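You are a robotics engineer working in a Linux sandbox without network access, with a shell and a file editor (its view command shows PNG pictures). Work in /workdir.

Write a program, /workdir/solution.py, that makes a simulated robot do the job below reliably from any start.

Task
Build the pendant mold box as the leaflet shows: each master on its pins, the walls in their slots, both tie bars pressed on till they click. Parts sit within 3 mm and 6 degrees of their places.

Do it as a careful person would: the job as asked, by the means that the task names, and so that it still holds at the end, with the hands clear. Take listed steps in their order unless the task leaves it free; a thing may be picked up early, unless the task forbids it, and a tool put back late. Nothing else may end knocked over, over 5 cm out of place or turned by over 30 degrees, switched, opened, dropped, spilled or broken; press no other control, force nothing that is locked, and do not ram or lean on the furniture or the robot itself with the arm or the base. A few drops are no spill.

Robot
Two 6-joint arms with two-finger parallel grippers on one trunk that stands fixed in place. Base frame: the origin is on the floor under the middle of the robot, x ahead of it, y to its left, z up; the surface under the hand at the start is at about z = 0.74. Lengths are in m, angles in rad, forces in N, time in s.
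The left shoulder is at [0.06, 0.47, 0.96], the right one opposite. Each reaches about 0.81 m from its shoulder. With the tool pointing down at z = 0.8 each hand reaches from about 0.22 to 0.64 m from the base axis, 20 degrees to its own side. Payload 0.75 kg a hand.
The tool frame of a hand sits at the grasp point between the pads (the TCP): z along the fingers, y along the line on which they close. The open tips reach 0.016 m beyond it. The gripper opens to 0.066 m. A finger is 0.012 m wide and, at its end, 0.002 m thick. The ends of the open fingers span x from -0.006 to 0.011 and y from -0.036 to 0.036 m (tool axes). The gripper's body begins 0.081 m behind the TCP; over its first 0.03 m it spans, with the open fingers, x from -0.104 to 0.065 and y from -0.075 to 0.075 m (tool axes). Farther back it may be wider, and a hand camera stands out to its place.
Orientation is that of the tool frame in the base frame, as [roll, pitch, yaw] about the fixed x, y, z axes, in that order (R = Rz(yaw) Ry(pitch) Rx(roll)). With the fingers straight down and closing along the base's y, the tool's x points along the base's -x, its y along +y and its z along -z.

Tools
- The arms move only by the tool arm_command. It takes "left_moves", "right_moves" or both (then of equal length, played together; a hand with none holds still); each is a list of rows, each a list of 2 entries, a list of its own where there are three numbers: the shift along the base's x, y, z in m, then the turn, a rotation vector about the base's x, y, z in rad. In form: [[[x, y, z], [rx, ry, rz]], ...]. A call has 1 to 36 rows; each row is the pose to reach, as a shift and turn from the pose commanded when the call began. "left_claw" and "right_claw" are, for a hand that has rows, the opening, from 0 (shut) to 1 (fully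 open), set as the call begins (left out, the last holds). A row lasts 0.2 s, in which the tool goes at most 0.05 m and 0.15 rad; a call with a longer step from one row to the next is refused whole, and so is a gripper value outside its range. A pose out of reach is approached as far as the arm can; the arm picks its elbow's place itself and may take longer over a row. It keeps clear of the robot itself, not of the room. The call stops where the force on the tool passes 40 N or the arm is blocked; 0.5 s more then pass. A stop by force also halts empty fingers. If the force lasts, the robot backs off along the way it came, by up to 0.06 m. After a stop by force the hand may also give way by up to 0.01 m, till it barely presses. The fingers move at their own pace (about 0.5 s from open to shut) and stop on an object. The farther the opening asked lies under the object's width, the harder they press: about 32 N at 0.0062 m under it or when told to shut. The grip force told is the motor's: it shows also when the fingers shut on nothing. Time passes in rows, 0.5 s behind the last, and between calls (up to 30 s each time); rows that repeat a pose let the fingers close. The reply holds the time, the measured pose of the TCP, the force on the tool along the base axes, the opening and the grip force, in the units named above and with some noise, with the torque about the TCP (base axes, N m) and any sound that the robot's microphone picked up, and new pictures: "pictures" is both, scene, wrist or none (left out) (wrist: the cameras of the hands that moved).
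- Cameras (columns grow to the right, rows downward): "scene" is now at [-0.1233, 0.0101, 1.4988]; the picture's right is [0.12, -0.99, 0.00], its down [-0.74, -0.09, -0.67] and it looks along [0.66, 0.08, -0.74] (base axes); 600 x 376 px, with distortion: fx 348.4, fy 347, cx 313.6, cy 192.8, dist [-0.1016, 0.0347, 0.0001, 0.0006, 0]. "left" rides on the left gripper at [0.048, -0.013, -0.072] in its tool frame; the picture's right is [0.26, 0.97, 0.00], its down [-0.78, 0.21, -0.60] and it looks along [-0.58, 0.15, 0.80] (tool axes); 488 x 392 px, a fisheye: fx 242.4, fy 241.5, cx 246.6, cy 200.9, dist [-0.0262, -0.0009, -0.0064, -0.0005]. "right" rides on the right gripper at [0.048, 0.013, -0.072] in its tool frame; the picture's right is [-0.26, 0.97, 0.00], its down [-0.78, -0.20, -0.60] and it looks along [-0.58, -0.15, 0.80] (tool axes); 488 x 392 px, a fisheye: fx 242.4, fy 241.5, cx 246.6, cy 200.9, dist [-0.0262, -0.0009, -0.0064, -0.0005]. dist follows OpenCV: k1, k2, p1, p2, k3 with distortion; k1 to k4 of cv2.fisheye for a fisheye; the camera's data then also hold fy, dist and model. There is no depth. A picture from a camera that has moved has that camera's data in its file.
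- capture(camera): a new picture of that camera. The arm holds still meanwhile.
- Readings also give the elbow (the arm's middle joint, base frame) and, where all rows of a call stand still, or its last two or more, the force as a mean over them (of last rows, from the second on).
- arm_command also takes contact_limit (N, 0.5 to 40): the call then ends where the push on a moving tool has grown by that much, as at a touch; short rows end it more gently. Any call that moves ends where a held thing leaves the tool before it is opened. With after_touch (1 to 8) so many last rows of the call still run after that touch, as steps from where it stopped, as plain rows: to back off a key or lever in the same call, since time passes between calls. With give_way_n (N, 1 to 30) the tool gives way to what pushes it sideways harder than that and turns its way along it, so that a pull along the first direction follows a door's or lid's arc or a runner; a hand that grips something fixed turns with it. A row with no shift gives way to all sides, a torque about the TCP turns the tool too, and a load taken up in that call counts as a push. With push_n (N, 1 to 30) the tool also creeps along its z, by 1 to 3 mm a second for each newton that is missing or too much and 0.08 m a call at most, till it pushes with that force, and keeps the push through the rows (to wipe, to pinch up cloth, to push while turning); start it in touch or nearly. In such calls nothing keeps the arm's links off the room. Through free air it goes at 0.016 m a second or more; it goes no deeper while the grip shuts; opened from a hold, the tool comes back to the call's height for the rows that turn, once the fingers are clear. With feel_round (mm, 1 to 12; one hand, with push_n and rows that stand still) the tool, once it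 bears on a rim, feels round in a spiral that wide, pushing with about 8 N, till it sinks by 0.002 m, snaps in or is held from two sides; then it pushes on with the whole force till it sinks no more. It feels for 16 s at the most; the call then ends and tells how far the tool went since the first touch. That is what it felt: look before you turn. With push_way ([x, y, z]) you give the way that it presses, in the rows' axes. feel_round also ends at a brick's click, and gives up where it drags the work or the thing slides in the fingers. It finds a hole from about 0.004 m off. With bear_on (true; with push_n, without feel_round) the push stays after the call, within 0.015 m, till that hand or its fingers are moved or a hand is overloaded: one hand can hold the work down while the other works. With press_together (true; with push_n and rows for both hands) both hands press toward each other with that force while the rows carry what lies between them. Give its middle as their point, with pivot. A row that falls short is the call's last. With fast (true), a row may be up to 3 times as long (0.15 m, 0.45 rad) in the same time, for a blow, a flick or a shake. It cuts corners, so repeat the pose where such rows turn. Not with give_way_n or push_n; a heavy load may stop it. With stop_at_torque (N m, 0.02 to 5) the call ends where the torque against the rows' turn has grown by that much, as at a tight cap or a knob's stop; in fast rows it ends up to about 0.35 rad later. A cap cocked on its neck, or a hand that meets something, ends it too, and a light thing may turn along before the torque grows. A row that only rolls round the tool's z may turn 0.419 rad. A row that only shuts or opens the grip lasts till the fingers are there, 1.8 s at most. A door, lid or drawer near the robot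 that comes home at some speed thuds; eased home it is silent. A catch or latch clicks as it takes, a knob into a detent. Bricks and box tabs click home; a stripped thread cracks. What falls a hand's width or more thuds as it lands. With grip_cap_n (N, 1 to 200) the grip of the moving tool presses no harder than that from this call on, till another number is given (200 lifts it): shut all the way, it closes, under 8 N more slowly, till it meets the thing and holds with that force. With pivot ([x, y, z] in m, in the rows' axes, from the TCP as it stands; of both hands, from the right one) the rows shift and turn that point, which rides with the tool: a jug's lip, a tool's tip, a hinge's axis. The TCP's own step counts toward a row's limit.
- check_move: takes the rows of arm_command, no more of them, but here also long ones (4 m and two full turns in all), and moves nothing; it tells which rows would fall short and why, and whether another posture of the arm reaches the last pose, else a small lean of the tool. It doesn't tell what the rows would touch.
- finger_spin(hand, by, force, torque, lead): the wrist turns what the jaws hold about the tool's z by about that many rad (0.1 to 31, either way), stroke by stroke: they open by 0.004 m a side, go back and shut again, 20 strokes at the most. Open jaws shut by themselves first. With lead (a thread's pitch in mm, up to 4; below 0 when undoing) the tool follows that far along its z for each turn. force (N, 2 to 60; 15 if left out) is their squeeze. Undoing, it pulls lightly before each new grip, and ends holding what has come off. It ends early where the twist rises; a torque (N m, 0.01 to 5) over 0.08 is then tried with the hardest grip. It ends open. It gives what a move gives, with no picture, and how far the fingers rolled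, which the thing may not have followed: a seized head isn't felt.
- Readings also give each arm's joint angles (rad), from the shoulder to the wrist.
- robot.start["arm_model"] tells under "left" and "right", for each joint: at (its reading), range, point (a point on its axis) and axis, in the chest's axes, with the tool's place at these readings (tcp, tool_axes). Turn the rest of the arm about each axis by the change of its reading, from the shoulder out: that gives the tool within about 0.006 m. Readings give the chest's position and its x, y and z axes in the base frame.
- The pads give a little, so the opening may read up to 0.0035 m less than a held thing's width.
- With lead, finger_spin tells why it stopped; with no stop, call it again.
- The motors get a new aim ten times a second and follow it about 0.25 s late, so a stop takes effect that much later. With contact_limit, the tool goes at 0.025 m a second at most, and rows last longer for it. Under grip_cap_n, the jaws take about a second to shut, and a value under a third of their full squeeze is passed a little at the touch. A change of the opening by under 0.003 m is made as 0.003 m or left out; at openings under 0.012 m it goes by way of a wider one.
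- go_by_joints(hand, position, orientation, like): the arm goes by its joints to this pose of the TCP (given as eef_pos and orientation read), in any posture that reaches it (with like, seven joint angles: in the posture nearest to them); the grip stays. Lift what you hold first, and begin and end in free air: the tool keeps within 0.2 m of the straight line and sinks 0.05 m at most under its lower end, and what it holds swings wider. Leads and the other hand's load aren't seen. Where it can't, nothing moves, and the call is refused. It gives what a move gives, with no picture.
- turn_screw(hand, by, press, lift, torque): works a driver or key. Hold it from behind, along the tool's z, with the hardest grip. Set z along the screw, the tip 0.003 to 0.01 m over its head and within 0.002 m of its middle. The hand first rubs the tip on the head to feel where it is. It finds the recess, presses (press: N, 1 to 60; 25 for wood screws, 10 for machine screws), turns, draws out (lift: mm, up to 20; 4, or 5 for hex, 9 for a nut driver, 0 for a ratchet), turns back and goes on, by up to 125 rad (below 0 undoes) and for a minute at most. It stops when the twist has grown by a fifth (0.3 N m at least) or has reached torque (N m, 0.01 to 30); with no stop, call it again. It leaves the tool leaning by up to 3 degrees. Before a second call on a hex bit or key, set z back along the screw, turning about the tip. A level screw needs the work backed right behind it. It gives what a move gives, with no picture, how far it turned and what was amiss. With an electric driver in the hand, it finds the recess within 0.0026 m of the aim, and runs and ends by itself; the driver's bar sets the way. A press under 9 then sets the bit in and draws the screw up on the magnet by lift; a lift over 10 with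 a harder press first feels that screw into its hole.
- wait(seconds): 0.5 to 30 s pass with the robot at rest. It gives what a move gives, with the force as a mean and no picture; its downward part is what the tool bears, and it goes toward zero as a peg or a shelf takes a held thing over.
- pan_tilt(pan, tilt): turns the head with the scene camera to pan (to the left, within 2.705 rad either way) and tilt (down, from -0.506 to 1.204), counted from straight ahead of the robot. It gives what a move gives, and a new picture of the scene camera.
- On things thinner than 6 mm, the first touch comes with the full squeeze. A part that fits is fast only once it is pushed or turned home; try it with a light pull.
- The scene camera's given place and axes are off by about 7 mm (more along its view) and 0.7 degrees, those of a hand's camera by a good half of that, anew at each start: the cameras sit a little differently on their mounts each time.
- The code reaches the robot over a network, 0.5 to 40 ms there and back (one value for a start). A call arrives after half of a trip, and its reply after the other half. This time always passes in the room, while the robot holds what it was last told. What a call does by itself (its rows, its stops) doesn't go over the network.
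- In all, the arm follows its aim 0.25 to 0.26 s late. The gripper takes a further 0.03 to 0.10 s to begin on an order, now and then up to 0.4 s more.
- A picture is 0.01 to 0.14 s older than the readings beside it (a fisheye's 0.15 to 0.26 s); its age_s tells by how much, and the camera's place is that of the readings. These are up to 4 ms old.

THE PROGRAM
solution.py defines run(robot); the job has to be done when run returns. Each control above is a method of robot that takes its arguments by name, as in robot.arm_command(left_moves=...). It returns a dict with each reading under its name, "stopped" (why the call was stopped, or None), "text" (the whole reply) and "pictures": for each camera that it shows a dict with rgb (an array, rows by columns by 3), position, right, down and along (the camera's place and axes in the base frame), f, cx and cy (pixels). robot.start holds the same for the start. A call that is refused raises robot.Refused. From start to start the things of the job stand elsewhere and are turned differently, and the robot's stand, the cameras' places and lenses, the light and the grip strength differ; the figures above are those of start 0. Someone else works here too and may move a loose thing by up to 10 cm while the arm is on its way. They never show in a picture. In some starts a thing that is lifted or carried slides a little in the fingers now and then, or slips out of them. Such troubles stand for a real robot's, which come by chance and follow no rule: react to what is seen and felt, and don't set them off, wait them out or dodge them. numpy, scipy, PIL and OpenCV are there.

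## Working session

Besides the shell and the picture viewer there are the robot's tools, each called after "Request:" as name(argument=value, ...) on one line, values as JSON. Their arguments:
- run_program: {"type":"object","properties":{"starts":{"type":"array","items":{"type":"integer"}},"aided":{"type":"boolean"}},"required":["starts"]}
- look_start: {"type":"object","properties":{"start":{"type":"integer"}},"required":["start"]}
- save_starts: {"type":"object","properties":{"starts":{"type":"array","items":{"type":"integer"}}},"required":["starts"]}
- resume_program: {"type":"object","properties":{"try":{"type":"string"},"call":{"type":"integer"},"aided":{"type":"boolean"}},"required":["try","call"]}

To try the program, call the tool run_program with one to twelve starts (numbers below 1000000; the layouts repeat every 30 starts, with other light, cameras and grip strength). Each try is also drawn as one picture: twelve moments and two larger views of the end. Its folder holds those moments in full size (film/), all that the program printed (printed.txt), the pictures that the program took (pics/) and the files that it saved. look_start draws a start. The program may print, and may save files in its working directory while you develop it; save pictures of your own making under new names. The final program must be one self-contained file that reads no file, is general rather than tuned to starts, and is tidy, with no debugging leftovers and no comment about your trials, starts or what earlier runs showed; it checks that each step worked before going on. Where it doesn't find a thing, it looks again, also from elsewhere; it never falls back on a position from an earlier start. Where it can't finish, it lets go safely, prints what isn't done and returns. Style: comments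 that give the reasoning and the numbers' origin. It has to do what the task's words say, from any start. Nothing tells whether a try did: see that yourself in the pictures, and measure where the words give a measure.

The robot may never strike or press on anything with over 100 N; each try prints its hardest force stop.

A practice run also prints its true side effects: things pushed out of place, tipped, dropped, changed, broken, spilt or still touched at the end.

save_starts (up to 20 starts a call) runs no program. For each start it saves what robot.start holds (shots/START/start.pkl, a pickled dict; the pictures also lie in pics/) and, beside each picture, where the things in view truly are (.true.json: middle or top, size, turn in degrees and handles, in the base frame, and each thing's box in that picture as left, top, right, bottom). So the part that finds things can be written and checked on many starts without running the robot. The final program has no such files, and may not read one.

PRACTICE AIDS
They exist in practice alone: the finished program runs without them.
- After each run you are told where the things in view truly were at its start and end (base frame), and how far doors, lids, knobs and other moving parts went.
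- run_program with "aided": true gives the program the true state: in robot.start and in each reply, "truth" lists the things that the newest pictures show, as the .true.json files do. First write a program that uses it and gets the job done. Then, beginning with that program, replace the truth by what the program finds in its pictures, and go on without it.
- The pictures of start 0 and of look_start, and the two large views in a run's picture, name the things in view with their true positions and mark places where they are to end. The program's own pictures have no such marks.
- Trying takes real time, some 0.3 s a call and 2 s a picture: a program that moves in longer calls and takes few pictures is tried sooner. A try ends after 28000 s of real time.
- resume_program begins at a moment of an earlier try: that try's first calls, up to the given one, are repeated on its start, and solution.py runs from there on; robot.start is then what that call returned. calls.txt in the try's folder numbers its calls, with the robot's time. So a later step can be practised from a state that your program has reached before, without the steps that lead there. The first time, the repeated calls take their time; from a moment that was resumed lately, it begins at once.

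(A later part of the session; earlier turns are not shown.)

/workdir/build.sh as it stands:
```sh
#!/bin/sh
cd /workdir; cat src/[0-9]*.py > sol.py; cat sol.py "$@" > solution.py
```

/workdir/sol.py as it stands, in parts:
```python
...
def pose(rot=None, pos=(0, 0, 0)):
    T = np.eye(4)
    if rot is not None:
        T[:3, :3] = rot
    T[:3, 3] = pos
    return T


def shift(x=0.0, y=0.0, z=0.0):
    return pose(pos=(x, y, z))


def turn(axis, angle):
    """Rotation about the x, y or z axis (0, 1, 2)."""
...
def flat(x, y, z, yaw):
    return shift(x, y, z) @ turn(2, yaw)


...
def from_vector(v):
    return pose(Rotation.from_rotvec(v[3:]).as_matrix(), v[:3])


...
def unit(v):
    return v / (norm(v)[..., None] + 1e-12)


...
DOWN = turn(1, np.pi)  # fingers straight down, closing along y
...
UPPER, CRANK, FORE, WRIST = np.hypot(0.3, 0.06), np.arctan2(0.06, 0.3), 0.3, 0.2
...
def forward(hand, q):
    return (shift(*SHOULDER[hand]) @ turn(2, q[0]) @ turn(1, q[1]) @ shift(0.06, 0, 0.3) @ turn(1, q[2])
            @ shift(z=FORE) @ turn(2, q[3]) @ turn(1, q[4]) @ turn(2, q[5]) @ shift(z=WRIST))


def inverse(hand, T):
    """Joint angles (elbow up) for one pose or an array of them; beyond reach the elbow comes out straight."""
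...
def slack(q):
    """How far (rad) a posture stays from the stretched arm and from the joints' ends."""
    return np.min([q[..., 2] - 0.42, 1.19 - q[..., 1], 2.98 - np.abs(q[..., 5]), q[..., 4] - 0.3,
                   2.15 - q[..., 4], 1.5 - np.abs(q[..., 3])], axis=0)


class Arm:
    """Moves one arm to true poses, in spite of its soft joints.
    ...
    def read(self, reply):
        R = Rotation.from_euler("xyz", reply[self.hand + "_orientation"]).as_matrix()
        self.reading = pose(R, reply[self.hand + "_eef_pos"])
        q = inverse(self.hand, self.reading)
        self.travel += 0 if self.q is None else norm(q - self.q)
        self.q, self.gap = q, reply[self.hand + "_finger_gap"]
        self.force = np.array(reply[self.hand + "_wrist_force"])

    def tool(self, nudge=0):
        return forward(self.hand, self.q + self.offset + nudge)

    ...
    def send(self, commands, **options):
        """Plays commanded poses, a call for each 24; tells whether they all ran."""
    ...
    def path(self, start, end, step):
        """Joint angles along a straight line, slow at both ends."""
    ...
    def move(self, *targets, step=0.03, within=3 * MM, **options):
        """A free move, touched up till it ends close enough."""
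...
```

```bash
cd /workdir && cat src/2_vision.py src/3_arm.py
```

```text
# ---------------------------------------------------------------- pictures and edge fitting

class Picture:
    """One picture with its lens; points are given in the camera's frame."""

    def __init__(self, data):
        self.rgb = np.ascontiguousarray(data["rgb"][..., :3])
        self.smooth = cv2.GaussianBlur(self.rgb.astype(np.float32), (0, 0), 0.6)
        self.focal = np.array([data["f"], data.get("fy", data["f"])])
        self.centre = np.array([data["cx"], data["cy"]])
        self.dist = np.asarray(data["dist"], float)
        self.fisheye = data["model"] == "fisheye"
        u, _, v = np.linalg.svd(np.c_[data["right"], data["down"], data["along"]])
        self.pose = pose(u @ v, data["position"])
        self.blocked = np.zeros(self.rgb.shape[:2], np.uint8)
        if self.fisheye:  # the image circle ends about 60 degrees off the axis
            rows, cols = np.indices(self.blocked.shape)
            off = np.hypot(cols - self.centre[0], rows - self.centre[1]) / self.focal[0]
            self.blocked[off > 0.99] = 1
        self.blocked[:3] = self.blocked[-3:] = self.blocked[:, :3] = self.blocked[:, -3:] = 1
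        self._tensor = None

    def project(self, X):
        k = self.dist
        if self.fisheye:
            r = np.hypot(X[..., 0], X[..., 1]) + 1e-12
            theta = np.minimum(np.arctan2(r, X[..., 2]), 1.4)
            t2 = theta * theta
            m = X[..., :2] * (theta * (1 + t2 * (k[0] + t2 * (k[1] + t2 * (k[2] + t2 * k[3])))) / r)[..., None]
        else:
            m = X[..., :2] / np.maximum(X[..., 2:], 1e-3)
            r2 = np.minimum((m * m).sum(-1, keepdims=True), 2.0)
            m = m * (1 + r2 * (k[0] + r2 * (k[1] + r2 * k[4])))
        return m * self.focal + self.centre

    def free(self, uv):
        col = np.clip(np.round(uv[..., 0]), 0, self.blocked.shape[1] - 1).astype(int)
        row = np.clip(np.round(uv[..., 1]), 0, self.blocked.shape[0] - 1).astype(int)
        return self.blocked[row, col] == 0

    def tensor(self):
        """Colour structure tensor (xx, xy, yy), which gives the edge strength in any direction."""
        if self._tensor is None:
            soft = cv2.GaussianBlur(self.smooth, (0, 0), 0.8)
            gx, gy = (cv2.Sobel(soft, cv2.CV_32F, a, 1 - a) / 8 for a in (1, 0))
            self._tensor = np.dstack([(gx * gx).sum(2), (gx * gy).sum(2), (gy * gy).sum(2)])
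        return self._tensor


def sample(image, uv):
    """Bilinear look-up at uv (rows x columns x 2)."""
    return cv2.remap(image, uv.astype(np.float32), None, cv2.INTER_LINEAR, borderMode=cv2.BORDER_REPLICATE)


def hidden(X, screens, margin):
    """Which points (camera frame) lie behind one of the screens, given as (solid, pose) pairs."""
    result = np.zeros(len(X), bool)
    for solid, T in screens:
        back = inv(T)
        result |= solid.hides(back[:3, 3], apply(back, X), margin)
    return result


def visible_edges(picture, T, edges, solids, screens):
    """The edges of a model at T that neither its own solids nor the screens hide."""
    X = apply(T, edges.point)
    keep = picture.free(picture.project(X)) & ((unit(X) * (edges.face @ T[:3, :3].T)).sum(1) < -0.04)
    edges, X = edges[keep], X[keep]
    return edges[~hidden(X, [(solid, T) for solid in solids], -0.6 * MM) & ~hidden(X, screens, 1.2 * MM)]


def project_edges(picture, T, edges):
    """Places of the edge points in the picture, outward normals there, and pixels per metre along them."""
    X = apply(T, edges.point)
    uv = picture.project(X)
    along = unit(picture.project(X + 1e-4 * edges.along @ T[:3, :3].T) - uv)
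    normal = np.c_[-along[:, 1], along[:, 0]]
    gain = ((picture.project(X + 1e-4 * edges.out @ T[:3, :3].T) - uv) * normal).sum(1) * 1e4
    return uv, normal * np.where(gain < 0, -1, 1)[:, None], np.abs(gain)


def measure_edges(picture, uv, normal, gain, kind, reach):
    """Looks along each normal for its edge or drawn line; gives offsets in pixels and which were found."""
    # The filter for a drawn line (2 mm wide) follows its size in the picture.
    step = np.where(kind == LINE, np.clip(gain * 0.3 * MM, 0.45, 1.0), 0.5)
    half = int(reach / 0.45) + 7
    s = step[:, None] * np.arange(-half, half + 1)
    profile = sample(picture.smooth, uv[:, None] + normal[:, None] * s[..., None])
    slope = gaussian_filter1d(profile, 1.2, axis=1, order=1) * 2
    rise = slope.sum(2) / np.sqrt(3)
    vivid = gaussian_filter1d(profile.mean(2) + 0.5 * np.ptp(profile, axis=2), 1.3, axis=1)
    flanks = np.roll(vivid, 5, 1), np.roll(vivid, -5, 1)
    line = np.where(vivid > np.maximum(*flanks) + 3, vivid - (flanks[0] + flanks[1]) / 2, 0) / 2
    response = np.select([kind[:, None] == LINE, kind[:, None] == DARK], [line, rise], norm(slope))
    before, after = np.roll(response, 1, 1), np.roll(response, -1, 1)
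    peak = (response >= before) & (response > after) & (response > 4.5) & (np.abs(s) <= reach)
    # A clear edge near the expected place beats a stronger one farther off.
    merit = np.where(peak, np.sqrt(np.clip(response, 0, 60)) * np.exp(-(s / reach) ** 2), 0)
    at = np.arange(len(uv)), merit.argmax(1)
    fine = 0.5 * (before[at] - after[at]) / (before[at] - 2 * response[at] + after[at] - 1e-9)
    return s[at] + step * np.clip(fine, -1, 1), peak[at]


class Fit:
    """A fitted pose (camera from model), its information matrix and the share of edge points that agree."""

    def __init__(self, T, info, count, share):
        self.T, self.info, self.count, self.share = T, info, count, share


def fit_edges(picture, T, visible, prior, reaches=(5, 3, 2, 1.5), prior_pose=None):
    """Robust Gauss-Newton fit of a pose; visible(T) gives the edges to use, prior is about prior_pose."""
    prior_pose = T if prior_pose is None else prior_pose
    info, count, share = np.zeros((6, 6)), 0, 0.0
    for reach in reaches:
        edges = visible(T)
        if len(edges) < 8:
            return Fit(T, np.zeros((6, 6)), 0, 0.0)
        uv, normal, gain = project_edges(picture, T, edges)
        offset, found = measure_edges(picture, uv, normal, gain, edges.kind, reach)
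        target = uv + normal * offset[:, None]
        scale = max(0.35, reach / 5)
        for _ in range(4):
            X = apply(T, edges.point)
            uv = picture.project(X)
            J = np.stack([((picture.project(X + 1e-5 * T[:3, k]) - uv) * normal).sum(1) * 1e5 for k in range(3)], 1)
            J = np.c_[J, np.cross(edges.point, J)]
            error = ((target - uv) * normal).sum(1)
            # Neighbouring points err together, so each counts as if it were good to 0.6 pixels only.
            weight = found * edges.weight / (1 + (error / scale) ** 2) / 0.6 ** 2
            info = J.T @ (J * weight[:, None])
            T = T @ from_vector(np.linalg.solve(
                info + prior, J.T @ (weight * error) - prior @ to_vector(inv(prior_pose) @ T)))
        good = found & (np.abs(error) < 0.8)
        count, share = int(good.sum()), float(np.average(good, weights=edges.weight))
    return Fit(T, info, count, share)


def search_edges(picture, T, edges, trials):
    """Scores trial offsets (x, y, z, yaw in the model's frame) by the edge strength under the model."""
    scores = []
    for part in np.array_split(trials, len(trials) // 1500 + 1):
        c, s = np.cos(part[:, 3:]), np.sin(part[:, 3:])

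        def placed(P):
            X = np.stack([c * P[:, 0] - s * P[:, 1], s * P[:, 0] + c * P[:, 1], P[:, 2] + 0 * c], -1)
            return picture.project(apply(T, X + part[:, None, :3]))

        uv = placed(edges.point)
        d = unit(placed(edges.point + 1e-4 * edges.along) - uv)
        t = sample(picture.tensor(), uv)
        across = t[..., 0] * d[..., 1] ** 2 - 2 * t[..., 1] * d[..., 0] * d[..., 1] + t[..., 2] * d[..., 0] ** 2
        strength = np.sqrt(np.maximum(across, 0)) - np.sqrt(np.maximum(t[..., 0] + t[..., 2] - across, 0))
        # Capped, so that many agreeing points count for more than a few strong ones.
        strength = np.where(picture.free(uv), np.clip(strength / 14, -0.3, 1), 0.2)
        scores.append(np.average(strength, axis=1, weights=edges.weight))
    return np.concatenate(scores)


# ---------------------------------------------------------------- arm kinematics and motion
# Link sizes are those of robot.start["arm_model"]: the upper arm goes 0.3 m up and 0.06 m ahead,
# the forearm is 0.3 m long, and the TCP lies 0.2 m from the wrist.

SHOULDER = {"left": np.array([0.06, 0.47, 0.96]), "right": np.array([0.06, -0.47, 0.96])}
UPPER, CRANK, FORE, WRIST = np.hypot(0.3, 0.06), np.arctan2(0.06, 0.3), 0.3, 0.2
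OPENING = 0.066


def forward(hand, q):
    return (shift(*SHOULDER[hand]) @ turn(2, q[0]) @ turn(1, q[1]) @ shift(0.06, 0, 0.3) @ turn(1, q[2])
            @ shift(z=FORE) @ turn(2, q[3]) @ turn(1, q[4]) @ turn(2, q[5]) @ shift(z=WRIST))


def inverse(hand, T):
    """Joint angles (elbow up) for one pose or an array of them; beyond reach the elbow comes out straight."""
    R = T[..., :3, :3]
    w = T[..., :3, 3] - WRIST * R[..., 2] - SHOULDER[hand]
    bend = np.arccos(np.clip((norm(w) ** 2 - UPPER ** 2 - FORE ** 2) / (2 * UPPER * FORE), -1, 1))
    swing = np.arctan2(w[..., 1], w[..., 0])
    slope = np.arctan2(norm(w[..., :2]), w[..., 2]) + np.arctan2(UPPER * np.sin(bend), FORE + UPPER * np.cos(bend))
    y = np.stack([-np.sin(swing), np.cos(swing), 0 * swing], -1)
    z = np.stack([np.cos(swing) * np.sin(slope), np.sin(swing) * np.sin(slope), np.cos(slope)], -1)
    W = np.stack([np.cross(y, z), y, z], -2) @ R
    return np.stack([swing, slope - bend - CRANK, bend + CRANK, np.arctan2(W[..., 1, 2], W[..., 0, 2]),
                     np.arccos(np.clip(W[..., 2, 2], -1, 1)), np.arctan2(W[..., 2, 1], -W[..., 2, 0])], -1)


def slack(q):
    """How far (rad) a posture stays from the stretched arm and from the joints' ends."""
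    return np.min([q[..., 2] - 0.42, 1.19 - q[..., 1], 2.98 - np.abs(q[..., 5]), q[..., 4] - 0.3,
                   2.15 - q[..., 4], 1.5 - np.abs(q[..., 3])], axis=0)


class Arm:
    """Moves one arm to true poses, in spite of its soft joints.

    A joint comes to rest at command + sag - band * (its direction of travel). Sag and band are
    learnt from every free move and added to the next command. The move then ends on the middle
    of the band, where the joint neither creeps nor pushes.
    """

    # Joint steps below these (0.25 mm at the tool) are left out: the motors don't follow them.
    LEAST = np.array([0.5, 0.5, 0.7, 1.2, 1.2, 2.0]) * 1e-3

    def __init__(self, robot, hand, offset):
        self.robot, self.hand = robot, hand
        self.offset = offset  # true less read joint angles; the Map keeps it up to date
        self.mount = nominal_mount(hand)
        self.held = self.in_hand = None
        self.friction = np.array([[0, 13, -10, 0, 24, 0], [6, 15, 6.5, 3, 5.5, 7]]).T * 1e-3
        self.doubt = np.tile(np.diag([6e-3, 3e-3]) ** 2, (6, 1, 1))
        self.travel, self.heard, self.q = 0.0, "", None
        self.read(robot.start)
        self.command = forward(hand, self.q - self.friction[:, 0])

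    def read(self, reply):
        R = Rotation.from_euler("xyz", reply[self.hand + "_orientation"]).as_matrix()
        self.reading = pose(R, reply[self.hand + "_eef_pos"])
        q = inverse(self.hand, self.reading)
        self.travel += 0 if self.q is None else norm(q - self.q)
        self.q, self.gap = q, reply[self.hand + "_finger_gap"]
        self.force = np.array(reply[self.hand + "_wrist_force"])

    def tool(self, nudge=0):
        return forward(self.hand, self.q + self.offset + nudge)

    def camera(self, nudge=0):
        return self.tool(nudge) @ self.mount

    def send(self, commands, **options):
        """Plays commanded poses, a call for each 24; tells whether they all ran."""
        for first in range(0, len(commands), 24):
            rows = [[(T[:3, 3] - self.command[:3, 3]).tolist(), to_vector(T @ inv(self.command))[3:].tolist()]
                    for T in commands[first:first + 24]]
            reply = self.robot.arm_command(**{self.hand + "_moves": rows}, **options)
            self.read(reply)
            self.heard += reply["text"]
            if reply["stopped"] or "as far as the arm can" in reply["text"]:
                self.command = self.reading  # the robot has done the same
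                self.doubt[:, 0, 0] += 4e-3 ** 2
                return False
            self.command = commands[first:first + 24][-1]
        return True

    def path(self, start, end, step):
        """Joint angles along a straight line, slow at both ends."""
        a, b = forward(self.hand, start), forward(self.hand, end)
        turning = max(np.abs(end - start).max(), abs(end[0] - start[0] - end[5] + start[5]))
        count = int(np.ceil(1.25 * max(norm(b[:3, 3] - a[:3, 3]) / step, turning / 0.1, 0.1)))
        t = np.arange(1, count + 1) / count
        return [inverse(self.hand, pose(forward(self.hand, start + s * (end - start))[:3, :3],
                                        a[:3, 3] + s * (b[:3, 3] - a[:3, 3])))
                for s in t - np.sin(2 * np.pi * t) / (8 * np.pi)]

    def follow(self, targets, step=0.03, free=True, **options):
        """Goes through true tool poses. With free, nothing is touched and the arrival teaches the friction."""
        ends = [inverse(self.hand, T) for T in targets]
        if slack(np.array(ends)).min() < -0.06:
            raise Trouble("a pose is out of the %s arm's reach" % self.hand)
        start, ends = self.q, [q - self.offset for q in ends]
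        path = sum((self.path(a, b, step) for a, b in zip([start] + ends, ends)), [])
        sag, band = self.friction.T
        mark, way, commands = start, np.zeros(6), []
        for q in path:
            moved = np.abs(q - mark) > self.LEAST
            way, mark = np.where(moved, np.sign(q - mark), way), np.where(moved, q, mark)
            commands.append(forward(self.hand, q - sag + band * way))
        commands += [commands[-1]] * 2 + [forward(self.hand, ends[-1] - sag)]
        done = self.send(commands, **options)
        self.doubt += np.diag([3e-3, 1e-3]) ** 2 * min(norm(self.q - start) + 0.01, 1)
        if done and free:
            self.learn(self.q - ends[-1], way, 0.4e-3 + 0.03 * np.abs(ends[-1] - ([start] + path)[-2]))
        return done

    def learn(self, miss, way, noise):
        """One Kalman step for each joint that was driven."""
        for j in np.flatnonzero(way):
            h = np.array([1, -way[j]])
            gain = self.doubt[j] @ h / (h @ self.doubt[j] @ h + (noise[j] + 0.5 * self.LEAST[j]) ** 2)
            self.friction[j] += gain * np.clip(miss[j], -0.012, 0.012)
            self.doubt[j] -= np.outer(gain, h @ self.doubt[j])

    def miss(self, target):
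        """Distance from a pose, with turns counted at 50 mm."""
        error = to_vector(inv(self.tool()) @ target)
        return np.hypot(norm(error[:3]), 0.05 * norm(error[3:]))

    def move(self, *targets, step=0.03, within=3 * MM, **options):
        """A free move, touched up till it ends close enough."""
        for _ in range(4):
            if not self.follow(targets, step, **options):
                raise Trouble("the %s arm was stopped on its way" % self.hand)
            if self.miss(targets[-1]) < within:
                break
            targets, options = targets[-1:], {}

    def claw(self, gap):
        return {self.hand + "_claw": float(np.clip(gap / OPENING, 0, 1))}

    def grip(self, gap):
        self.send([self.command] * 3, **self.claw(gap))
```

```bash
cd /workdir && cat dev/motion.py dev/t7.py dev/t2.py dev/collect.py dev/t1.py dev/lays.py dev/mont.py; ls runs runs/010_start0; python lay.py | head -50
```

```text
import pickle
def upright(x,y,z,heading,pitch=0):
    return flat(x,y,z,heading)@DOWN@turn(1,pitch)
def run(robot):
    rng=np.random.default_rng(0);log=[]
    a=Arm(robot,'right',np.zeros(6));a.move(upright(.32,-.42,1.04,.3),within=1)
    a=Arm(robot,'left',np.zeros(6));h='left'
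    a.move(upright(.42,.12,.9,-.8),within=1)
    sag,band=np.array([[0, 13, -10, 0, 24, 0], [6, 15, 6.5, 3, 5.5, 7]])*1e-3
    for n in range(60):
        size=[.08,.02,.004,.001][n%4];hold=[1,3,6][(n//4)%3]
        T=a.tool()
        if n%4==0: T=upright(.42+rng.uniform(-.06,.06),.12+rng.uniform(-.06,.06),.9+rng.uniform(-.03,.03),-.8+rng.uniform(-1,1))
        else: T=shift(*(unit(rng.normal(size=3))*size))@T@from_vector(np.r_[0,0,0,rng.normal(size=3)*min(size*2,.01)])
        start=a.q;end=inverse(h,T);path=a.path(start,end,.03 if n%4==0 else .006)
        mark,way,commands=start,np.zeros(6),[]
        for q in path:
            moved=np.abs(q-mark)>a.LEAST
            way,mark=np.where(moved,np.sign(q-mark),way),np.where(moved,q,mark)
            commands.append(forward(h,q-sag+band*way))
        split=(n//12)%2
        if split:
            a.send(commands+[commands[-1]]*(hold-1));q1=a.q;a.send([forward(h,end-sag)]);q2=a.q
        else:
            a.send(commands+[commands[-1]]*hold+[forward(h,end-sag)]);q1=q2=a.q
        a.read(robot.wait(seconds=1));log.append((size,hold,split,start,end,way,q1,q2,a.q))
    pickle.dump(log,open('log.pkl','wb'))
import sys,pickle;sys.path.insert(0,'.')
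from sol import *
np.set_printoptions(linewidth=200,suppress=True,precision=2)
L=pickle.load(open(sys.argv[1],'rb'));h='left'
def err(q,q0):
    A,B=forward(h,q),forward(h,q0);return np.r_[A[:3,3]-B[:3,3],to_vector(A@inv(B))[3:]*.2]*1000
A=[];b=[];keep=[]
for size,hold,split,start,end,way,q1,q2,q3 in L:
    J=np.array([err(end+1e-3*v,end) for v in np.eye(6)]).T
    A.append(np.c_[np.diag([1,1,1,.2,.2,.2]),J,-J*way]);b.append(err(q2,end));keep.append((way!=0).all())
A=np.array(A);b=np.array(b);keep=np.array(keep)
M=A[keep].reshape(-1,18);x=np.linalg.solve(M.T@M+np.eye(18)*.01,M.T@b[keep].ravel());print(x.reshape(3,6))
r=b-A@x
for l,e,k in zip(L,r,keep):
    a=l[4][0];R=turn(2,-a)[:3,:3];e[:3]=R@e[:3];e[3:]=R@e[3:]
    if len(sys.argv)>2: print(l[:3],int(k),'q3 %.2f'%l[4][2],e,'relax',norm(err(l[7],l[6])[:3]).round(2),'wait',err(l[8],l[7]))
for name,sel in [('size%g'%s,[l[0]==s for l in L]) for s in sorted({l[0] for l in L})]+[('hold%d'%s,[l[1]==s for l in L]) for s in sorted({l[1] for l in L})]+[('split%d'%s,[l[2]==s for l in L]) for s in sorted({l[2] for l in L})]:
    sel=np.array(sel)&keep;print(name,sel.sum(),np.sqrt((r[sel]**2).mean(0)))
print('wait',np.array([err(l[8],l[7]) for l in L]).std(0))
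exec(open('dev/t1.py').read())
import time
def calib(pics,h):
    M=nominal_mount(h);prior=spread([2.2,2.2,4.6],.4)
    P,gap=pics[0];e=finger_edges(gap)
    # coarse
    best=None
    tr=np.c_[grid(span(6*MM,1*MM),span(6*MM,1*MM),span(15*MM,1.5*MM))@M[:3,:3].T];tr=np.c_[tr,np.zeros(len(tr))]
    e0=e[P.free(P.project(apply(inv(M),e.point)))]
    sc=search_edges(P,inv(M),e0[::2],tr);t=tr[sc.argmax()]
    ec=e.moved(inv(M))
    F=fit_edges(P,inv(M)@shift(*t[:3])@M,lambda T:ec[P.free(P.project(apply(T,ec.point)))],prior,prior_pose=np.eye(4))
    return M@inv(F.T),F
def toolpose(e,h): return pose(Rotation.from_euler('xyz',e[h+'_orientation']).as_matrix(),e[h+'_eef_pos'])
def groupfit(obs,label):
    A=[];b=[]
    for P,T,e in obs:
        if len(e)==0: continue
        uv,n,gain=project_edges(P,T,e);off,f=measure_edges(P,uv,n,gain,e.kind,2.5)
        J=np.stack([((P.project(apply(T,e.point+1e-5*v))-uv)*n).sum(1)*100 for v in [np.array([1,0,0.]),np.array([0,1,0.]),UP,e.out]],1)
        A.append(J[f]);b.append(off[f])
    if not A: return
    A=np.vstack(A);b=np.concatenate(b);x=np.zeros(4)
    for _ in range(10):
        w=1/(1+((b-A@x)/.4)**2);x=np.linalg.solve(A.T@(A*w[:,None])+np.eye(4)*.3,A.T@(w*b))
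    print(label,len(b),'dx dy dz out',x.round(2),'res',np.median(abs(b-A@x)).round(2))
if __name__=='__main__':
  obs=[];ims=[]
  for run,idx,b0 in [('004_start0',[4,5,6,8,9,14,15],(.521,.095,18)),('005_start16',[161,162,164,165,167,168,170,171,173,174,176,177,179,180,182,183,185,186,189,193],(.347,.072,179)),('007_start16',[2,22,94,95,96],(.347,.072,179))]:
    L=pickle.load(open(f'runs/{run}/log.pkl','rb'));h='left'
    M,F=calib([(Picture(L[0]['pictures'][h]) if 'left' in L[0].get('pictures',{}) else Picture(L[idx[0]]['pictures'][h]),.066)],h)
    print(run,'mount',(to_vector(inv(nominal_mount(h))@M)/np.r_[[MM]*3,[DEG]*3]).round(2),F.share)
    for i in idx:
        e=L[i];P=Picture(e['pictures'][h]);C=toolpose(e,h)@M
        T0=inv(C)@flat(b0[0],b0[1],.756,b0[2]*DEG);scr=fingers(inv(M),e[h+'_finger_gap'])
        vis=lambda T:visible_edges(P,T,BASE.edges,BASE.solids,scr)
        t0=time.time();tr=grid(span(16*MM,2*MM),span(16*MM,2*MM),span(8*MM,4*MM),span(4*DEG,2*DEG));ed=vis(T0)
        if len(ed)<30: continue
        sc=search_edges(P,T0,ed[::len(ed)//120+1],tr);t1=time.time()
        F=fit_edges(P,T0@flat(*tr[sc.argmax()]),vis,spread([20,20,8],[2,2,5]),(6,4,3,2,1.5))
        W=C@F.T;print(i,len(ed),F.count,round(F.share,2),(W[:3,3]*1000).round(1),np.degrees([W[0,2],W[1,2],yaw_of(W)]).round(2),'sd',(np.sqrt(np.diag(np.linalg.inv(F.info+np.eye(6))))/np.r_[[MM]*3,[DEG]*3]).round(2),round(t1-t0,2),round(time.time()-t1,2))
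        if F.share>.5: obs.append((P,F.T,vis(F.T)))
        if i in (95,162,8,94): ims.append(draw(P,F.T,vis(F.T))[:600])
  mont(ims,'v/m2.png',2,1)
  def mir(P,T,e,sel):
    out=[]
    for sx,sy in CORNERS:
        S=np.diag([sx,sy,1.,1]);m=e.moved(S);out.append((P,T@S,m[(m.point[:,0]>0)&(m.point[:,1]>0)&sel(m)]))
    return out
  for (m,pl) in PLACES[:4]: groupfit([(P,T,e[(e.kind==LINE)&(norm(e.point-pl[:3,3])<.024)]) for P,T,e in obs],m.name)
  for lab,sel in [('plate x',lambda m:m.point[:,0]>.094),('plate y',lambda m:m.point[:,1]>.074),('top outer',lambda m:(m.point[:,2]>.0449)&(np.abs(m.point[:,:2]-[.075,.055]).max(1)>.0099)),('top slot',lambda m:(m.point[:,2]>.0449)&(np.abs(m.point[:,:2]-[.075,.055]).max(1)<.0099)),('upright',lambda m:np.abs(m.along[:,2])>.9)]:
    groupfit(sum([mir(*o,sel) for o in obs],[]),lab)
import pickle
def upright(x,y,z,heading,pitch=0):
    return flat(x,y,z,heading)@DOWN@turn(1,pitch)
def run(robot):
    x=np.zeros(12);arms={h:Arm(robot,h,x[6*i:6*i+6]) for i,h in enumerate(HANDS)};out=[]
    for h,s in (('left',1),('right',-1)):
        a=arms[h];T=upright(.32,s*.42,1.04,-s*.3);a.move(T,within=1);print(h,'park',a.miss(T))
    r=robot.pan_tilt(pan=0,tilt=.87);out.append(('scene',r['pictures']['scene'],None))
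    for h,s in (('left',1),('right',-1)):
        a=arms[h]
        for X,Y,Z,hd,p in ((.42,.22,1.0,-90,0),(.42,.08,1.0,-90,12),(.27,.12,.97,180-40,0)):
            T=upright(X,s*Y,Z,s*hd*DEG,p*DEG);a.move(T,within=1);m0=a.miss(T);a.move(T,within=1);m1=a.miss(T);a.move(T,within=1)
            print(h,np.round(np.array([m0,m1,a.miss(T)])*1000,2),(a.friction.T*1000).round(1).tolist())
            r=robot.capture(camera=h);a.read(r) if h+'_eef_pos' in r else print('no readings',r.keys());out.append((h,r['pictures'][h],a.tool()))
        a.move(upright(.32,s*.42,1.04,-s*.3),within=1)
    pickle.dump((robot.start,out),open('log.pkl','wb'))
    a=arms['left']
    for X in (.22,.2,.19,.18,.17):
      for z in (.76,.8):
        for hd in (180,90):
          T=upright(X,.15,z,hd*DEG-.1);T1=upright(X,.15,1.,hd*DEG-.1)
          rows=[[(U[:3,3]-a.command[:3,3]).tolist(),to_vector(U@inv(a.command))[3:].tolist()] for U in (T1,T)]
          if robot.start['head pan, tilt'][0]==0.12: print(X,z,hd,robot.check_move(left_moves=rows)['text'][:300])
import sys,pickle,numpy as np,cv2
sys.path.insert(0,'.');sys.path.insert(0,'dev')
from sol import *
from mont import mont
def draw(P,T,e,im=None,col=(0,0,255),sc=2):
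    if im is None: im=cv2.resize((255*(P.rgb[...,::-1]/255)**.75).astype(np.uint8),None,fx=sc,fy=sc,interpolation=cv2.INTER_CUBIC)
    for u in P.project(apply(T,e.point)): cv2.circle(im,tuple(np.round((u*sc+(sc-1)/2)*8).astype(int)),7,col,-1,cv2.LINE_AA,3)
    return im
import json,numpy as np
def layout(s):
    T={}
    for c in ['scene','left','right']:
        for t in json.load(open(f'shots/{s}/pics/000_{c}.true.json'))['things']: T[(t['name'],tuple(t['centre']))]=t
    return list(T.values())
import sys,cv2,numpy as np
def mont(files,out,cols=3,scale=1.0,rot=False):
    ims=[]
    for f in files:
        im=cv2.imread(f) if isinstance(f,str) else f
        if rot: im=im[::-1,::-1].copy()
        if scale!=1: im=cv2.resize(im,None,fx=scale,fy=scale,interpolation=cv2.INTER_CUBIC)
        if isinstance(f,str): cv2.putText(im,f.split('/')[-1][:-4],(5,20),0,0.6,(0,255,255),2)
        ims.append(im)
    h=max(i.shape[0] for i in ims); w=max(i.shape[1] for i in ims)
    ims=[cv2.copyMakeBorder(i,0,h-i.shape[0],0,w-i.shape[1],0) for i in ims]
    while len(ims)%cols: ims.append(np.zeros_like(ims[0]))
    cv2.imwrite(out,np.vstack([np.hstack(ims[i:i+cols]) for i in range(0,len(ims),cols)]))
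if __name__=='__main__':
    out,cols,scale,rot=sys.argv[1:5]
    mont(sys.argv[5:],out,int(cols),float(scale),int(rot))
runs:
002_start1
004_start0
005_start16
006_start16
007_start16
008_start16
009_start0
009_start10
009_start16
009_start19
009_start7
010_start0

runs/010_start0:
calls.txt
film
film.png
log.pkl
pics
printed.txt
solution.py
== 0 12 [0.12, 0.838] [0.3152, 0.1602, 1.0366] [0.3226, -0.1423, 0.9927]
  mold box base 0.521,0.095 18 | heart 0.318,-0.134 96 | flower 0.368,-0.248 166 | teardrop 0.463,-0.062 -5 | disc 0.391,-0.110 73 | longW 0.351,0.287 -92 | shortW 0.401,0.286 -92 | longW 0.451,0.284 -92 | shortW 0.501,0.283 -92 | tie bar 0.298,0.062 -47 | tie bar 0.566,-0.168 97 | wall rack 0.426,0.285 -92
== 1 12 [-0.021, 0.829] [0.3884, 0.2865, 0.9924] [0.2844, -0.0487, 1.0551]
  mold box base 0.552,0.088 -106 | heart 0.300,0.129 84 | flower 0.340,-0.270 -161 | teardrop 0.399,0.024 175 | disc 0.407,0.105 13 | longW 0.474,0.303 -77 | shortW 0.523,0.314 -77 | longW 0.572,0.325 -77 | shortW 0.621,0.336 -77 | tie bar 0.417,-0.158 34 | tie bar 0.581,-0.090 84 | wall rack 0.547,0.319 -77
== 2 12 [0.188, 0.766] [0.3608, 0.2104, 0.9804] [0.279, -0.0764, 1.0487]
  mold box base 0.560,0.074 124 | heart 0.316,-0.055 -86 | flower 0.292,-0.256 -107 | teardrop 0.343,0.142 -54 | disc 0.582,-0.093 144 | longW 0.462,0.291 -73 | shortW 0.510,0.305 -73 | longW 0.558,0.320 -73 | shortW 0.606,0.334 -73 | tie bar 0.468,-0.168 -8 | tie bar 0.640,-0.209 6 | wall rack 0.534,0.312 -73
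== 3 12 [0.098, 0.768] [0.2863, 0.0442, 1.0366] [0.3996, -0.2221, 1.0108]
  mold box base 0.480,-0.036 -151 | heart 0.307,0.026 -141 | flower 0.376,-0.283 31 | teardrop 0.249,-0.182 89 | disc 0.309,-0.283 122 | longW 0.374,0.201 -114 | shortW 0.420,0.181 -114 | longW 0.465,0.160 -114 | shortW 0.511,0.140 -114 | tie bar 0.622,-0.289 133 | tie bar 0.455,-0.261 -21 | wall rack 0.442,0.170 -114
== 4 12 [0.11, 0.698] [0.3169, 0.1576, 1.0353] [0.2798, -0.0705, 1.0483]
  mold box base 0.571,0.047 15 | heart 0.415,-0.137 175 | flower 0.319,-0.010 -92 | teardrop 0.393,-0.054 -19 | disc 0.538,-0.198 89 | longW 0.336,0.239 -73 | shortW 0.384,0.254 -73 | longW 0.431,0.269 -73 | shortW 0.479,0.284 -73 | tie bar 0.362,0.074 -88 | tie bar 0.644,-0.182 -157 | wall rack 0.407,0.261 -73
== 5 12 [-0.166, 0.984] [0.3196, 0.1514, 1.0378] [0.3365, -0.1037, 1.0211]
  mold box base 0.468,-0.007 -69 | heart 0.277,0.046 -103 | flower 0.289,-0.036 64 | teardrop 0.220,-0.297 -135 | disc 0.221,-0.026 131 | longW 0.230,0.219 -103 | shortW 0.279,0.208 -103 | longW 0.328,0.197 -103 | shortW 0.377,0.186 -103 | tie bar 0.329,-0.239 40 | tie bar 0.501,-0.242 -54 | wall rack 0.303,0.202 -103
== 6 12 [-0.03, 1.004] [0.3781, 0.2642, 1.0241] [0.3269, -0.1337, 1.0395]
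  mold box base 0.484,0.067 73 | heart 0.499,-0.242 143 | flower 0.521,-0.127 58 | teardrop 0.277,-0.283 -8 | disc 0.319,-0.210 -113 | longW 0.262,0.266 -76 | shortW 0.311,0.278 -76 | longW 0.359,0.290 -76 | shortW 0.408,0.302 -76 | tie bar 0.269,0.068 94 | tie bar 0.325,-0.081 -177 | wall rack 0.335,0.284 -76
== 7 12 [0.288, 1.012] [0.3977, 0.3347, 0.9809] [0.3476, -0.0486, 0.9816]
  mold box base 0.606,0.156 -81 | heart 0.459,0.171 122 | flower 0.325,-0.075 -169 | teardrop 0.342,0.065 -173 | disc 0.406,0.073 87 | longW 0.336,0.389 -94 | shortW 0.386,0.386 -94 | longW 0.436,0.383 -94 | shortW 0.486,0.380 -94 | tie bar 0.479,-0.114 -161 | tie bar 0.603,-0.063 -133 | wall rack 0.411,0.385 -94
== 8 12 [-0.072, 0.817] [0.2698, 0.1048, 1.0585] [0.3633, -0.2056, 1.0137]
  mold box base 0.544,0.034 -78 | heart 0.391,-0.067 -124 | flower 0.274,-0.259 45 | teardrop 0.273,-0.052 3 | disc 0.601,-0.108 -179 | longW 0.272,0.286 -108 | shortW 0.319,0.271 -108 | longW 0.367,0.255 -108 | shortW 0.414,0.240 -108 | tie bar 0.389,0.043 -27 | tie bar 0.467,-0.239 66 | wall rack 0.343,0.263 -108
== 9 13 [0.054, 0.932] [0.4387, 0.3329, 0.9874] [0.2758, -0.0852, 1.0476]
  mold box base 0.387,0.086 -166 | heart 0.267,-0.055 -94 | flower 0.346,-0.054 142 | teardrop 0.443,-0.093 140 | disc 0.341,-0.122 -146 | longW 0.330,0.283 -62 | shortW 0.374,0.306 -62 | longW 0.418,0.329 -62 | shortW 0.463,0.353 -62 | tie bar 0.403,-0.202 5 | tie bar 0.515,-0.146 170 | wall rack 0.396,0.318 -62 | pendant mold box leaflet 0.690,-0.004 -90
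== 10 12 [-0.101, 0.859] [0.3115, 0.1676, 1.0753] [0.3154, -0.1601, 1.0438]
  mold box base 0.469,-0.059 33 | heart 0.196,-0.318 -75 | flower 0.292,0.050 164 | teardrop 0.239,-0.121 -145 | disc 0.230,0.009 162 | longW 0.244,0.202 -108 | shortW 0.291,0.186 -108 | longW 0.339,0.171 -108 | shortW 0.386,0.155 -108 | tie bar 0.344,-0.267 -118 | tie bar 0.504,-0.253 -41 | wall rack 0.315,0.178 -108
== 11 13 [-0.321, 1.011] [0.3854, 0.1607, 0.9766] [0.3179, -0.1544, 1.0233]
  mold box base 0.410,0.018 92 | heart 0.275,-0.194 -176 | flower 0.269,-0.068 177 | teardrop 0.532,-0.191 58 | disc 0.534,-0.079 124 | longW 0.284,0.181 -68 | shortW 0.330,0.200 -68 | longW 0.376,0.218 -68 | shortW 0.423,0.237 -68 | tie bar 0.329,-0.310 -88 | tie bar 0.443,-0.172 -4 | wall rack 0.353,0.209 -68 | pendant mold box leaflet 0.729,0.001 -88
== 12 13 [0.414, 0.799] [0.2612, 0.1261, 1.0701] [0.3399, -0.0913, 1.0045]
  mold box base 0.423,0.103 -111 | heart 0.422,-0.236 -112 | flower 0.503,-0.201 -35 | teardrop 0.344,-0.102 96 | disc 0.421,-0.156 -102 | longW 0.302,0.336 -98 | shortW 0.351,0.329 -98 | longW 0.401,0.322 -98 | shortW 0.450,0.315 -98 | tie bar 0.572,-0.130 -76 | tie bar 0.461,-0.061 89 | wall rack 0.376,0.325 -98 | pendant mold box leaflet 0.679,0.161 -94
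== 13 12 [0.068, 0.897] [0.3147, 0.1625, 1.061] [0.3325, -0.1167, 0.9796]
  mold box base 0.528,0.101 67 | heart 0.294,0.016 103 | flower 0.583,-0.146 141 | teardrop 0.306,-0.089 23 | disc 0.366,0.025 103 | longW 0.303,0.322 -96 | shortW 0.353,0.317 -96 | longW 0.403,0.312 -96 | shortW 0.452,0.306 -96 | tie bar 0.578,-0.074 101 | tie bar 0.374,-0.208 104 | wall rack 0.378,0.314 -96
== 14 12 [0.035, 1.044] [0.3723, 0.3143, 1.0829] [0.3489, -0.0389, 0.9543]
  mold box base 0.515,0.111 105 | heart 0.354,0.229 -93 | flower 0.256,0.186 -164 | teardrop 0.345,0.075 -15 | disc 0.249,0.057 -162 | longW 0.267,0.310 -68 | shortW 0.314,0.329 -68 | longW 0.360,0.348 -68 | shortW 0.406,0.367 -68 | tie bar 0.399,-0.117 -1 | tie bar 0.569,-0.100 179 | wall rack 0.337,0.339 -68
== 15 12 [0.07, 0.81] [0.3108, 0.1692, 1.0482] [0.3315, -0.1203, 0.9915]
  mold box base 0.511,0.092 -67 | heart 0.256,-0.024 -147 | flower 0.378,-0.239 122 | teardrop 0.291,-0.086 8 | disc 0.354,-0.009 79 | longW 0.353,0.307 -81 | shortW 0.402,0.314 -81 | longW 0.452,0.322 -81 | shortW 0.501,0.330 -81 | tie bar 0.408,-0.123 -5 | tie bar 0.518,-0.143 -119 | wall rack 0.427,0.318 -81
== 16 13 [-0.021, 1.066] [0.4081, 0.2619, 1.011] [0.3456, -0.0656, 1.0155]
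  mold box base 0.347,0.072 179 | heart 0.197,0.178 90 | flower 0.383,-0.166 161 | teardrop 0.232,-0.053 -110 | disc 0.246,-0.167 56 | longW 0.309,0.238 -87 | shortW 0.359,0.241 -87 | longW 0.409,0.243 -87 | shortW 0.459,0.246 -87 | tie bar 0.493,-0.195 -149 | tie bar 0.506,0.090 -150 | wall rack 0.384,0.242 -87 | pendant mold box leaflet 0.710,0.041 -85
== 17 12 [-0.073, 0.878] [0.3288, 0.1298, 0.9902] [0.3278, -0.13, 1.0326]
  mold box base 0.507,0.021 -143 | heart 0.368,-0.234 -94 | flower 0.569,-0.143 -85 | teardrop 0.640,-0.172 -44 | disc 0.310,-0.217 149 | longW 0.305,0.204 -74 | shortW 0.353,0.218 -74 | longW 0.401,0.231 -74 | shortW 0.449,0.245 -74 | tie bar 0.266,0.050 148 | tie bar 0.595,-0.276 93 | wall rack 0.377,0.224 -74
== 18 12 [0.093, 0.843] [0.2815, 0.0662, 1.077] [0.4464, -0.2966, 1.0172]
  mold box base 0.469,-0.032 90 | heart 0.356,-0.312 -70 | flower 0.458,-0.275 -159 | teardrop 0.271,-0.164 54 | disc 0.311,-0.098 77 | longW 0.289,0.174 -103 | shortW 0.337,0.163 -103 | longW 0.386,0.151 -103 | shortW 0.434,0.139 -103 | tie bar 0.483,-0.205 101 | tie bar 0.221,-0.281 143 | wall rack 0.362,0.157 -103
== 19 12 [0.129, 0.956] [0.3454, 0.0702, 0.9877] [0.3689, -0.246, 1.0251]
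  mold box base 0.482,-0.061 130 | heart 0.313,-0.110 0 | flower 0.262,-0.312 -154 | teardrop 0.483,-0.330 -17 | disc 0.262,-0.017 -6 | longW 0.276,0.156 -85 | shortW 0.326,0.160 -85 | longW 0.376,0.164 -85 | shortW 0.426,0.168 -85 | tie bar 0.337,-0.338 -174 | tie bar 0.587,-0.332 8 | wall rack 0.351,0.162 -85
== 20 12 [0.314, 1.007] [0.4013, 0.2, 0.9898] [0.3345, -0.1107, 0.9939]
  mold box base 0.517,0.037 142 | heart 0.293,-0.215 -10 | flower 0.310,0.031 -179 | teardrop 0.289,-0.278 -9 | disc 0.356,0.086 -98 | longW 0.284,0.279 -112 | shortW 0.331,0.260 -112 | longW 0.377,0.242 -112 | shortW 0.423,0.223 -112 | tie bar 0.397,-0.187 4 | tie bar 0.538,-0.238 -17 | wall rack 0.354,0.251 -112
== 21 13 [0.195, 1.026] [0.3576, 0.2165, 0.9908] [0.3429, -0.0787, 0.9832]
  mold box base 0.424,0.131 175 | heart 0.336,-0.078 133 | flower 0.246,-0.108 27 | teardrop 0.271,0.084 -5 | disc 0.504,-0.158 130 | longW 0.382,0.332 -86 | shortW 0.431,0.336 -86 | longW 0.481,0.339 -86 | shortW 0.531,0.343 -86 | tie bar 0.431,-0.196 -16 | tie bar 0.316,-0.226 -77 | wall rack 0.456,0.337 -86 | pendant mold box leaflet 0.753,0.125 -101
== 22 13 [0.391, 0.84] [0.4444, 0.2821, 1.0062] [0.3485, -0.0445, 0.9881]
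  mold box base 0.486,0.124 -38 | heart 0.316,-0.027 159 | flower 0.260,-0.190 131 | teardrop 0.329,0.113 -162 | disc 0.248,0.069 31 | longW 0.254,0.327 -82 | shortW 0.303,0.334 -82 | longW 0.353,0.341 -82 | shortW 0.402,0.347 -82 | tie bar 0.416,-0.084 -14 | tie bar 0.510,-0.094 18 | wall rack 0.328,0.337 -82 | pendant mold box leaflet 0.800,0.161 -78
== 23 12 [0.08, 0.97] [0.3638, 0.205, 0.9901] [0.3461, -0.0649, 1.0216]
  mold box base 0.524,0.100 -176 | heart 0.282,0.175 145 | flower 0.270,-0.023 123 | teardrop 0.361,0.127 -123 | disc 0.333,-0.094 -180 | longW 0.401,0.316 -115 | shortW 0.446,0.295 -115 | longW 0.492,0.275 -115 | shortW 0.537,0.254 -115 | tie bar 0.458,-0.119 -179 | tie bar 0.586,-0.047 -72 | wall rack 0.469,0.285 -115
== 24 12 [-0.049, 1.08] [0.3962, 0.28, 0.983] [0.3472, -0.0535, 1.0086]
  mold box base 0.528,0.153 8 | heart 0.370,0.126 -37 | flower 0.366,-0.010 -44 | teardrop 0.376,-0.187 176 | disc 0.556,0.021 126 | longW 0.321,0.311 -63 | shortW 0.365,0.334 -63 | longW 0.410,0.357 -63 | shortW 0.454,0.379 -63 | tie bar 0.404,-0.098 -67 | tie bar 0.594,-0.126 -166 | wall rack 0.387,0.345 -63
```

View /workdir/start0/pics/000_scene.png

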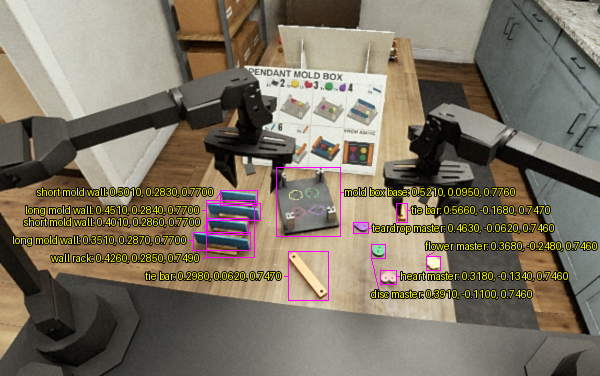

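```bash
cd /workdir && cat > dev/motion.py <<'E'
import pickle
def upright(x,y,z,heading,pitch=0):
    return flat(x,y,z,heading)@DOWN@turn(1,pitch)
def run(robot):
    rng=np.random.default_rng(0);log=[]
    a=Arm(robot,'right',np.zeros(6));a.command=a.reading@shift(z=-WRIST);a.command=pose(DOWN[:3,:3],a.command[:3,3])@shift(z=WRIST)
    a.move(upright(.32,-.42,1.04,.3),within=1)
    a=Arm(robot,'left',np.zeros(6));h='left';a.command=a.reading@shift(z=-WRIST);a.command=pose(DOWN[:3,:3],a.command[:3,3])@shift(z=WRIST)
    a.move(upright(.42,.12,.9,-.8),within=1)
    sag,band=np.array([[0, 13, -10, 0, 24, 0], [6, 15, 6.5, 3, 5.5, 7]])*1e-3
    for n in range(120):
        size=[.08,.02,.004,.0015][n%4];hold=[2,4][(n//4)%2]
        T=a.tool()
        if n%4==0:
            while True:
                r,az=rng.uniform(.3,.62),rng.uniform(-1.1,-.3)
                T=upright(.06+r*np.cos(az),.47+r*np.sin(az),rng.uniform(.88,.92),az+rng.uniform(-2.5,2.5),rng.uniform(-.25,.25))
                if slack(inverse(h,T))>.12 and T[0,3]<.52 and T[0,3]>.28: break
        else: T=shift(*(unit(rng.normal(size=3))*size))@T@from_vector(np.r_[0,0,0,rng.normal(size=3)*min(size*2,.01)])
        start=a.q;end=inverse(h,T);path=a.path(start,end,.03 if n%4==0 else .006)
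        mark,way,commands=start,np.zeros(6),[]
        for q in path:
            moved=np.abs(q-mark)>a.LEAST
            way,mark=np.where(moved,np.sign(q-mark),way),np.where(moved,q,mark)
            commands.append(forward(h,q-sag+band*way))
        ok=a.send(commands+[commands[-1]]*(hold-1));q1=a.q;a.send([forward(h,end-sag)]);q2=a.q
        if not ok: print(n,a.heard[-600:])
        r=robot.wait(seconds=1);a.read(r);log.append((size,hold,ok,start,end,way,q1,q2,a.q,np.array(r['left_joint angles']),a.force))
    pickle.dump(log,open('log.pkl','wb'))
E
./build.sh dev/motion.py
```

```text
(no output)
```

Request:
run_program(starts=[0])

```text
start 0: the program ran to its end; ended at 567 s after 376 calls; force stops 0; side effects: none; picture: runs/011_start0/film.png
truly, at the start (base frame, m): mold box base middle [0.521, 0.095, 0.776], turned 18.0 degrees; heart master middle [0.318, -0.134, 0.746], turned 96.0 degrees; flower master middle [0.368, -0.248, 0.746], turned 166.0 degrees; teardrop master middle [0.463, -0.062, 0.746], turned -5.0 degrees; disc master middle [0.391, -0.11, 0.746], turned 73.0 degrees; long mold wall middle [0.351, 0.287, 0.77], turned -92.0 degrees; short mold wall middle [0.401, 0.286, 0.77], turned -92.0 degrees; long mold wall middle [0.451, 0.284, 0.77], turned -92.0 degrees; short mold wall middle [0.501, 0.283, 0.77], turned -92.0 degrees; tie bar middle [0.298, 0.062, 0.747], turned -47.0 degrees; tie bar middle [0.566, -0.168, 0.747], turned 97.0 degrees; wall rack middle [0.426, 0.285, 0.749], turned -92.0 degrees
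truly, at the end (base frame, m): mold box base middle [0.521, 0.095, 0.776], turned 18.0 degrees; heart master middle [0.318, -0.134, 0.746], turned 96.0 degrees; flower master middle [0.368, -0.248, 0.746], turned 166.0 degrees; teardrop master middle [0.463, -0.062, 0.746], turned -5.0 degrees; disc master middle [0.391, -0.11, 0.746], turned 73.0 degrees; long mold wall middle [0.351, 0.287, 0.77], turned -92.0 degrees; short mold wall middle [0.401, 0.286, 0.77], turned -92.0 degrees; long mold wall middle [0.451, 0.284, 0.77], turned -92.0 degrees; short mold wall middle [0.501, 0.283, 0.77], turned -92.0 degrees; tie bar middle [0.298, 0.062, 0.747], turned -47.0 degrees; tie bar middle [0.566, -0.168, 0.747], turned 97.0 degrees; wall rack middle [0.426, 0.285, 0.749], turned -92.0 degrees
```

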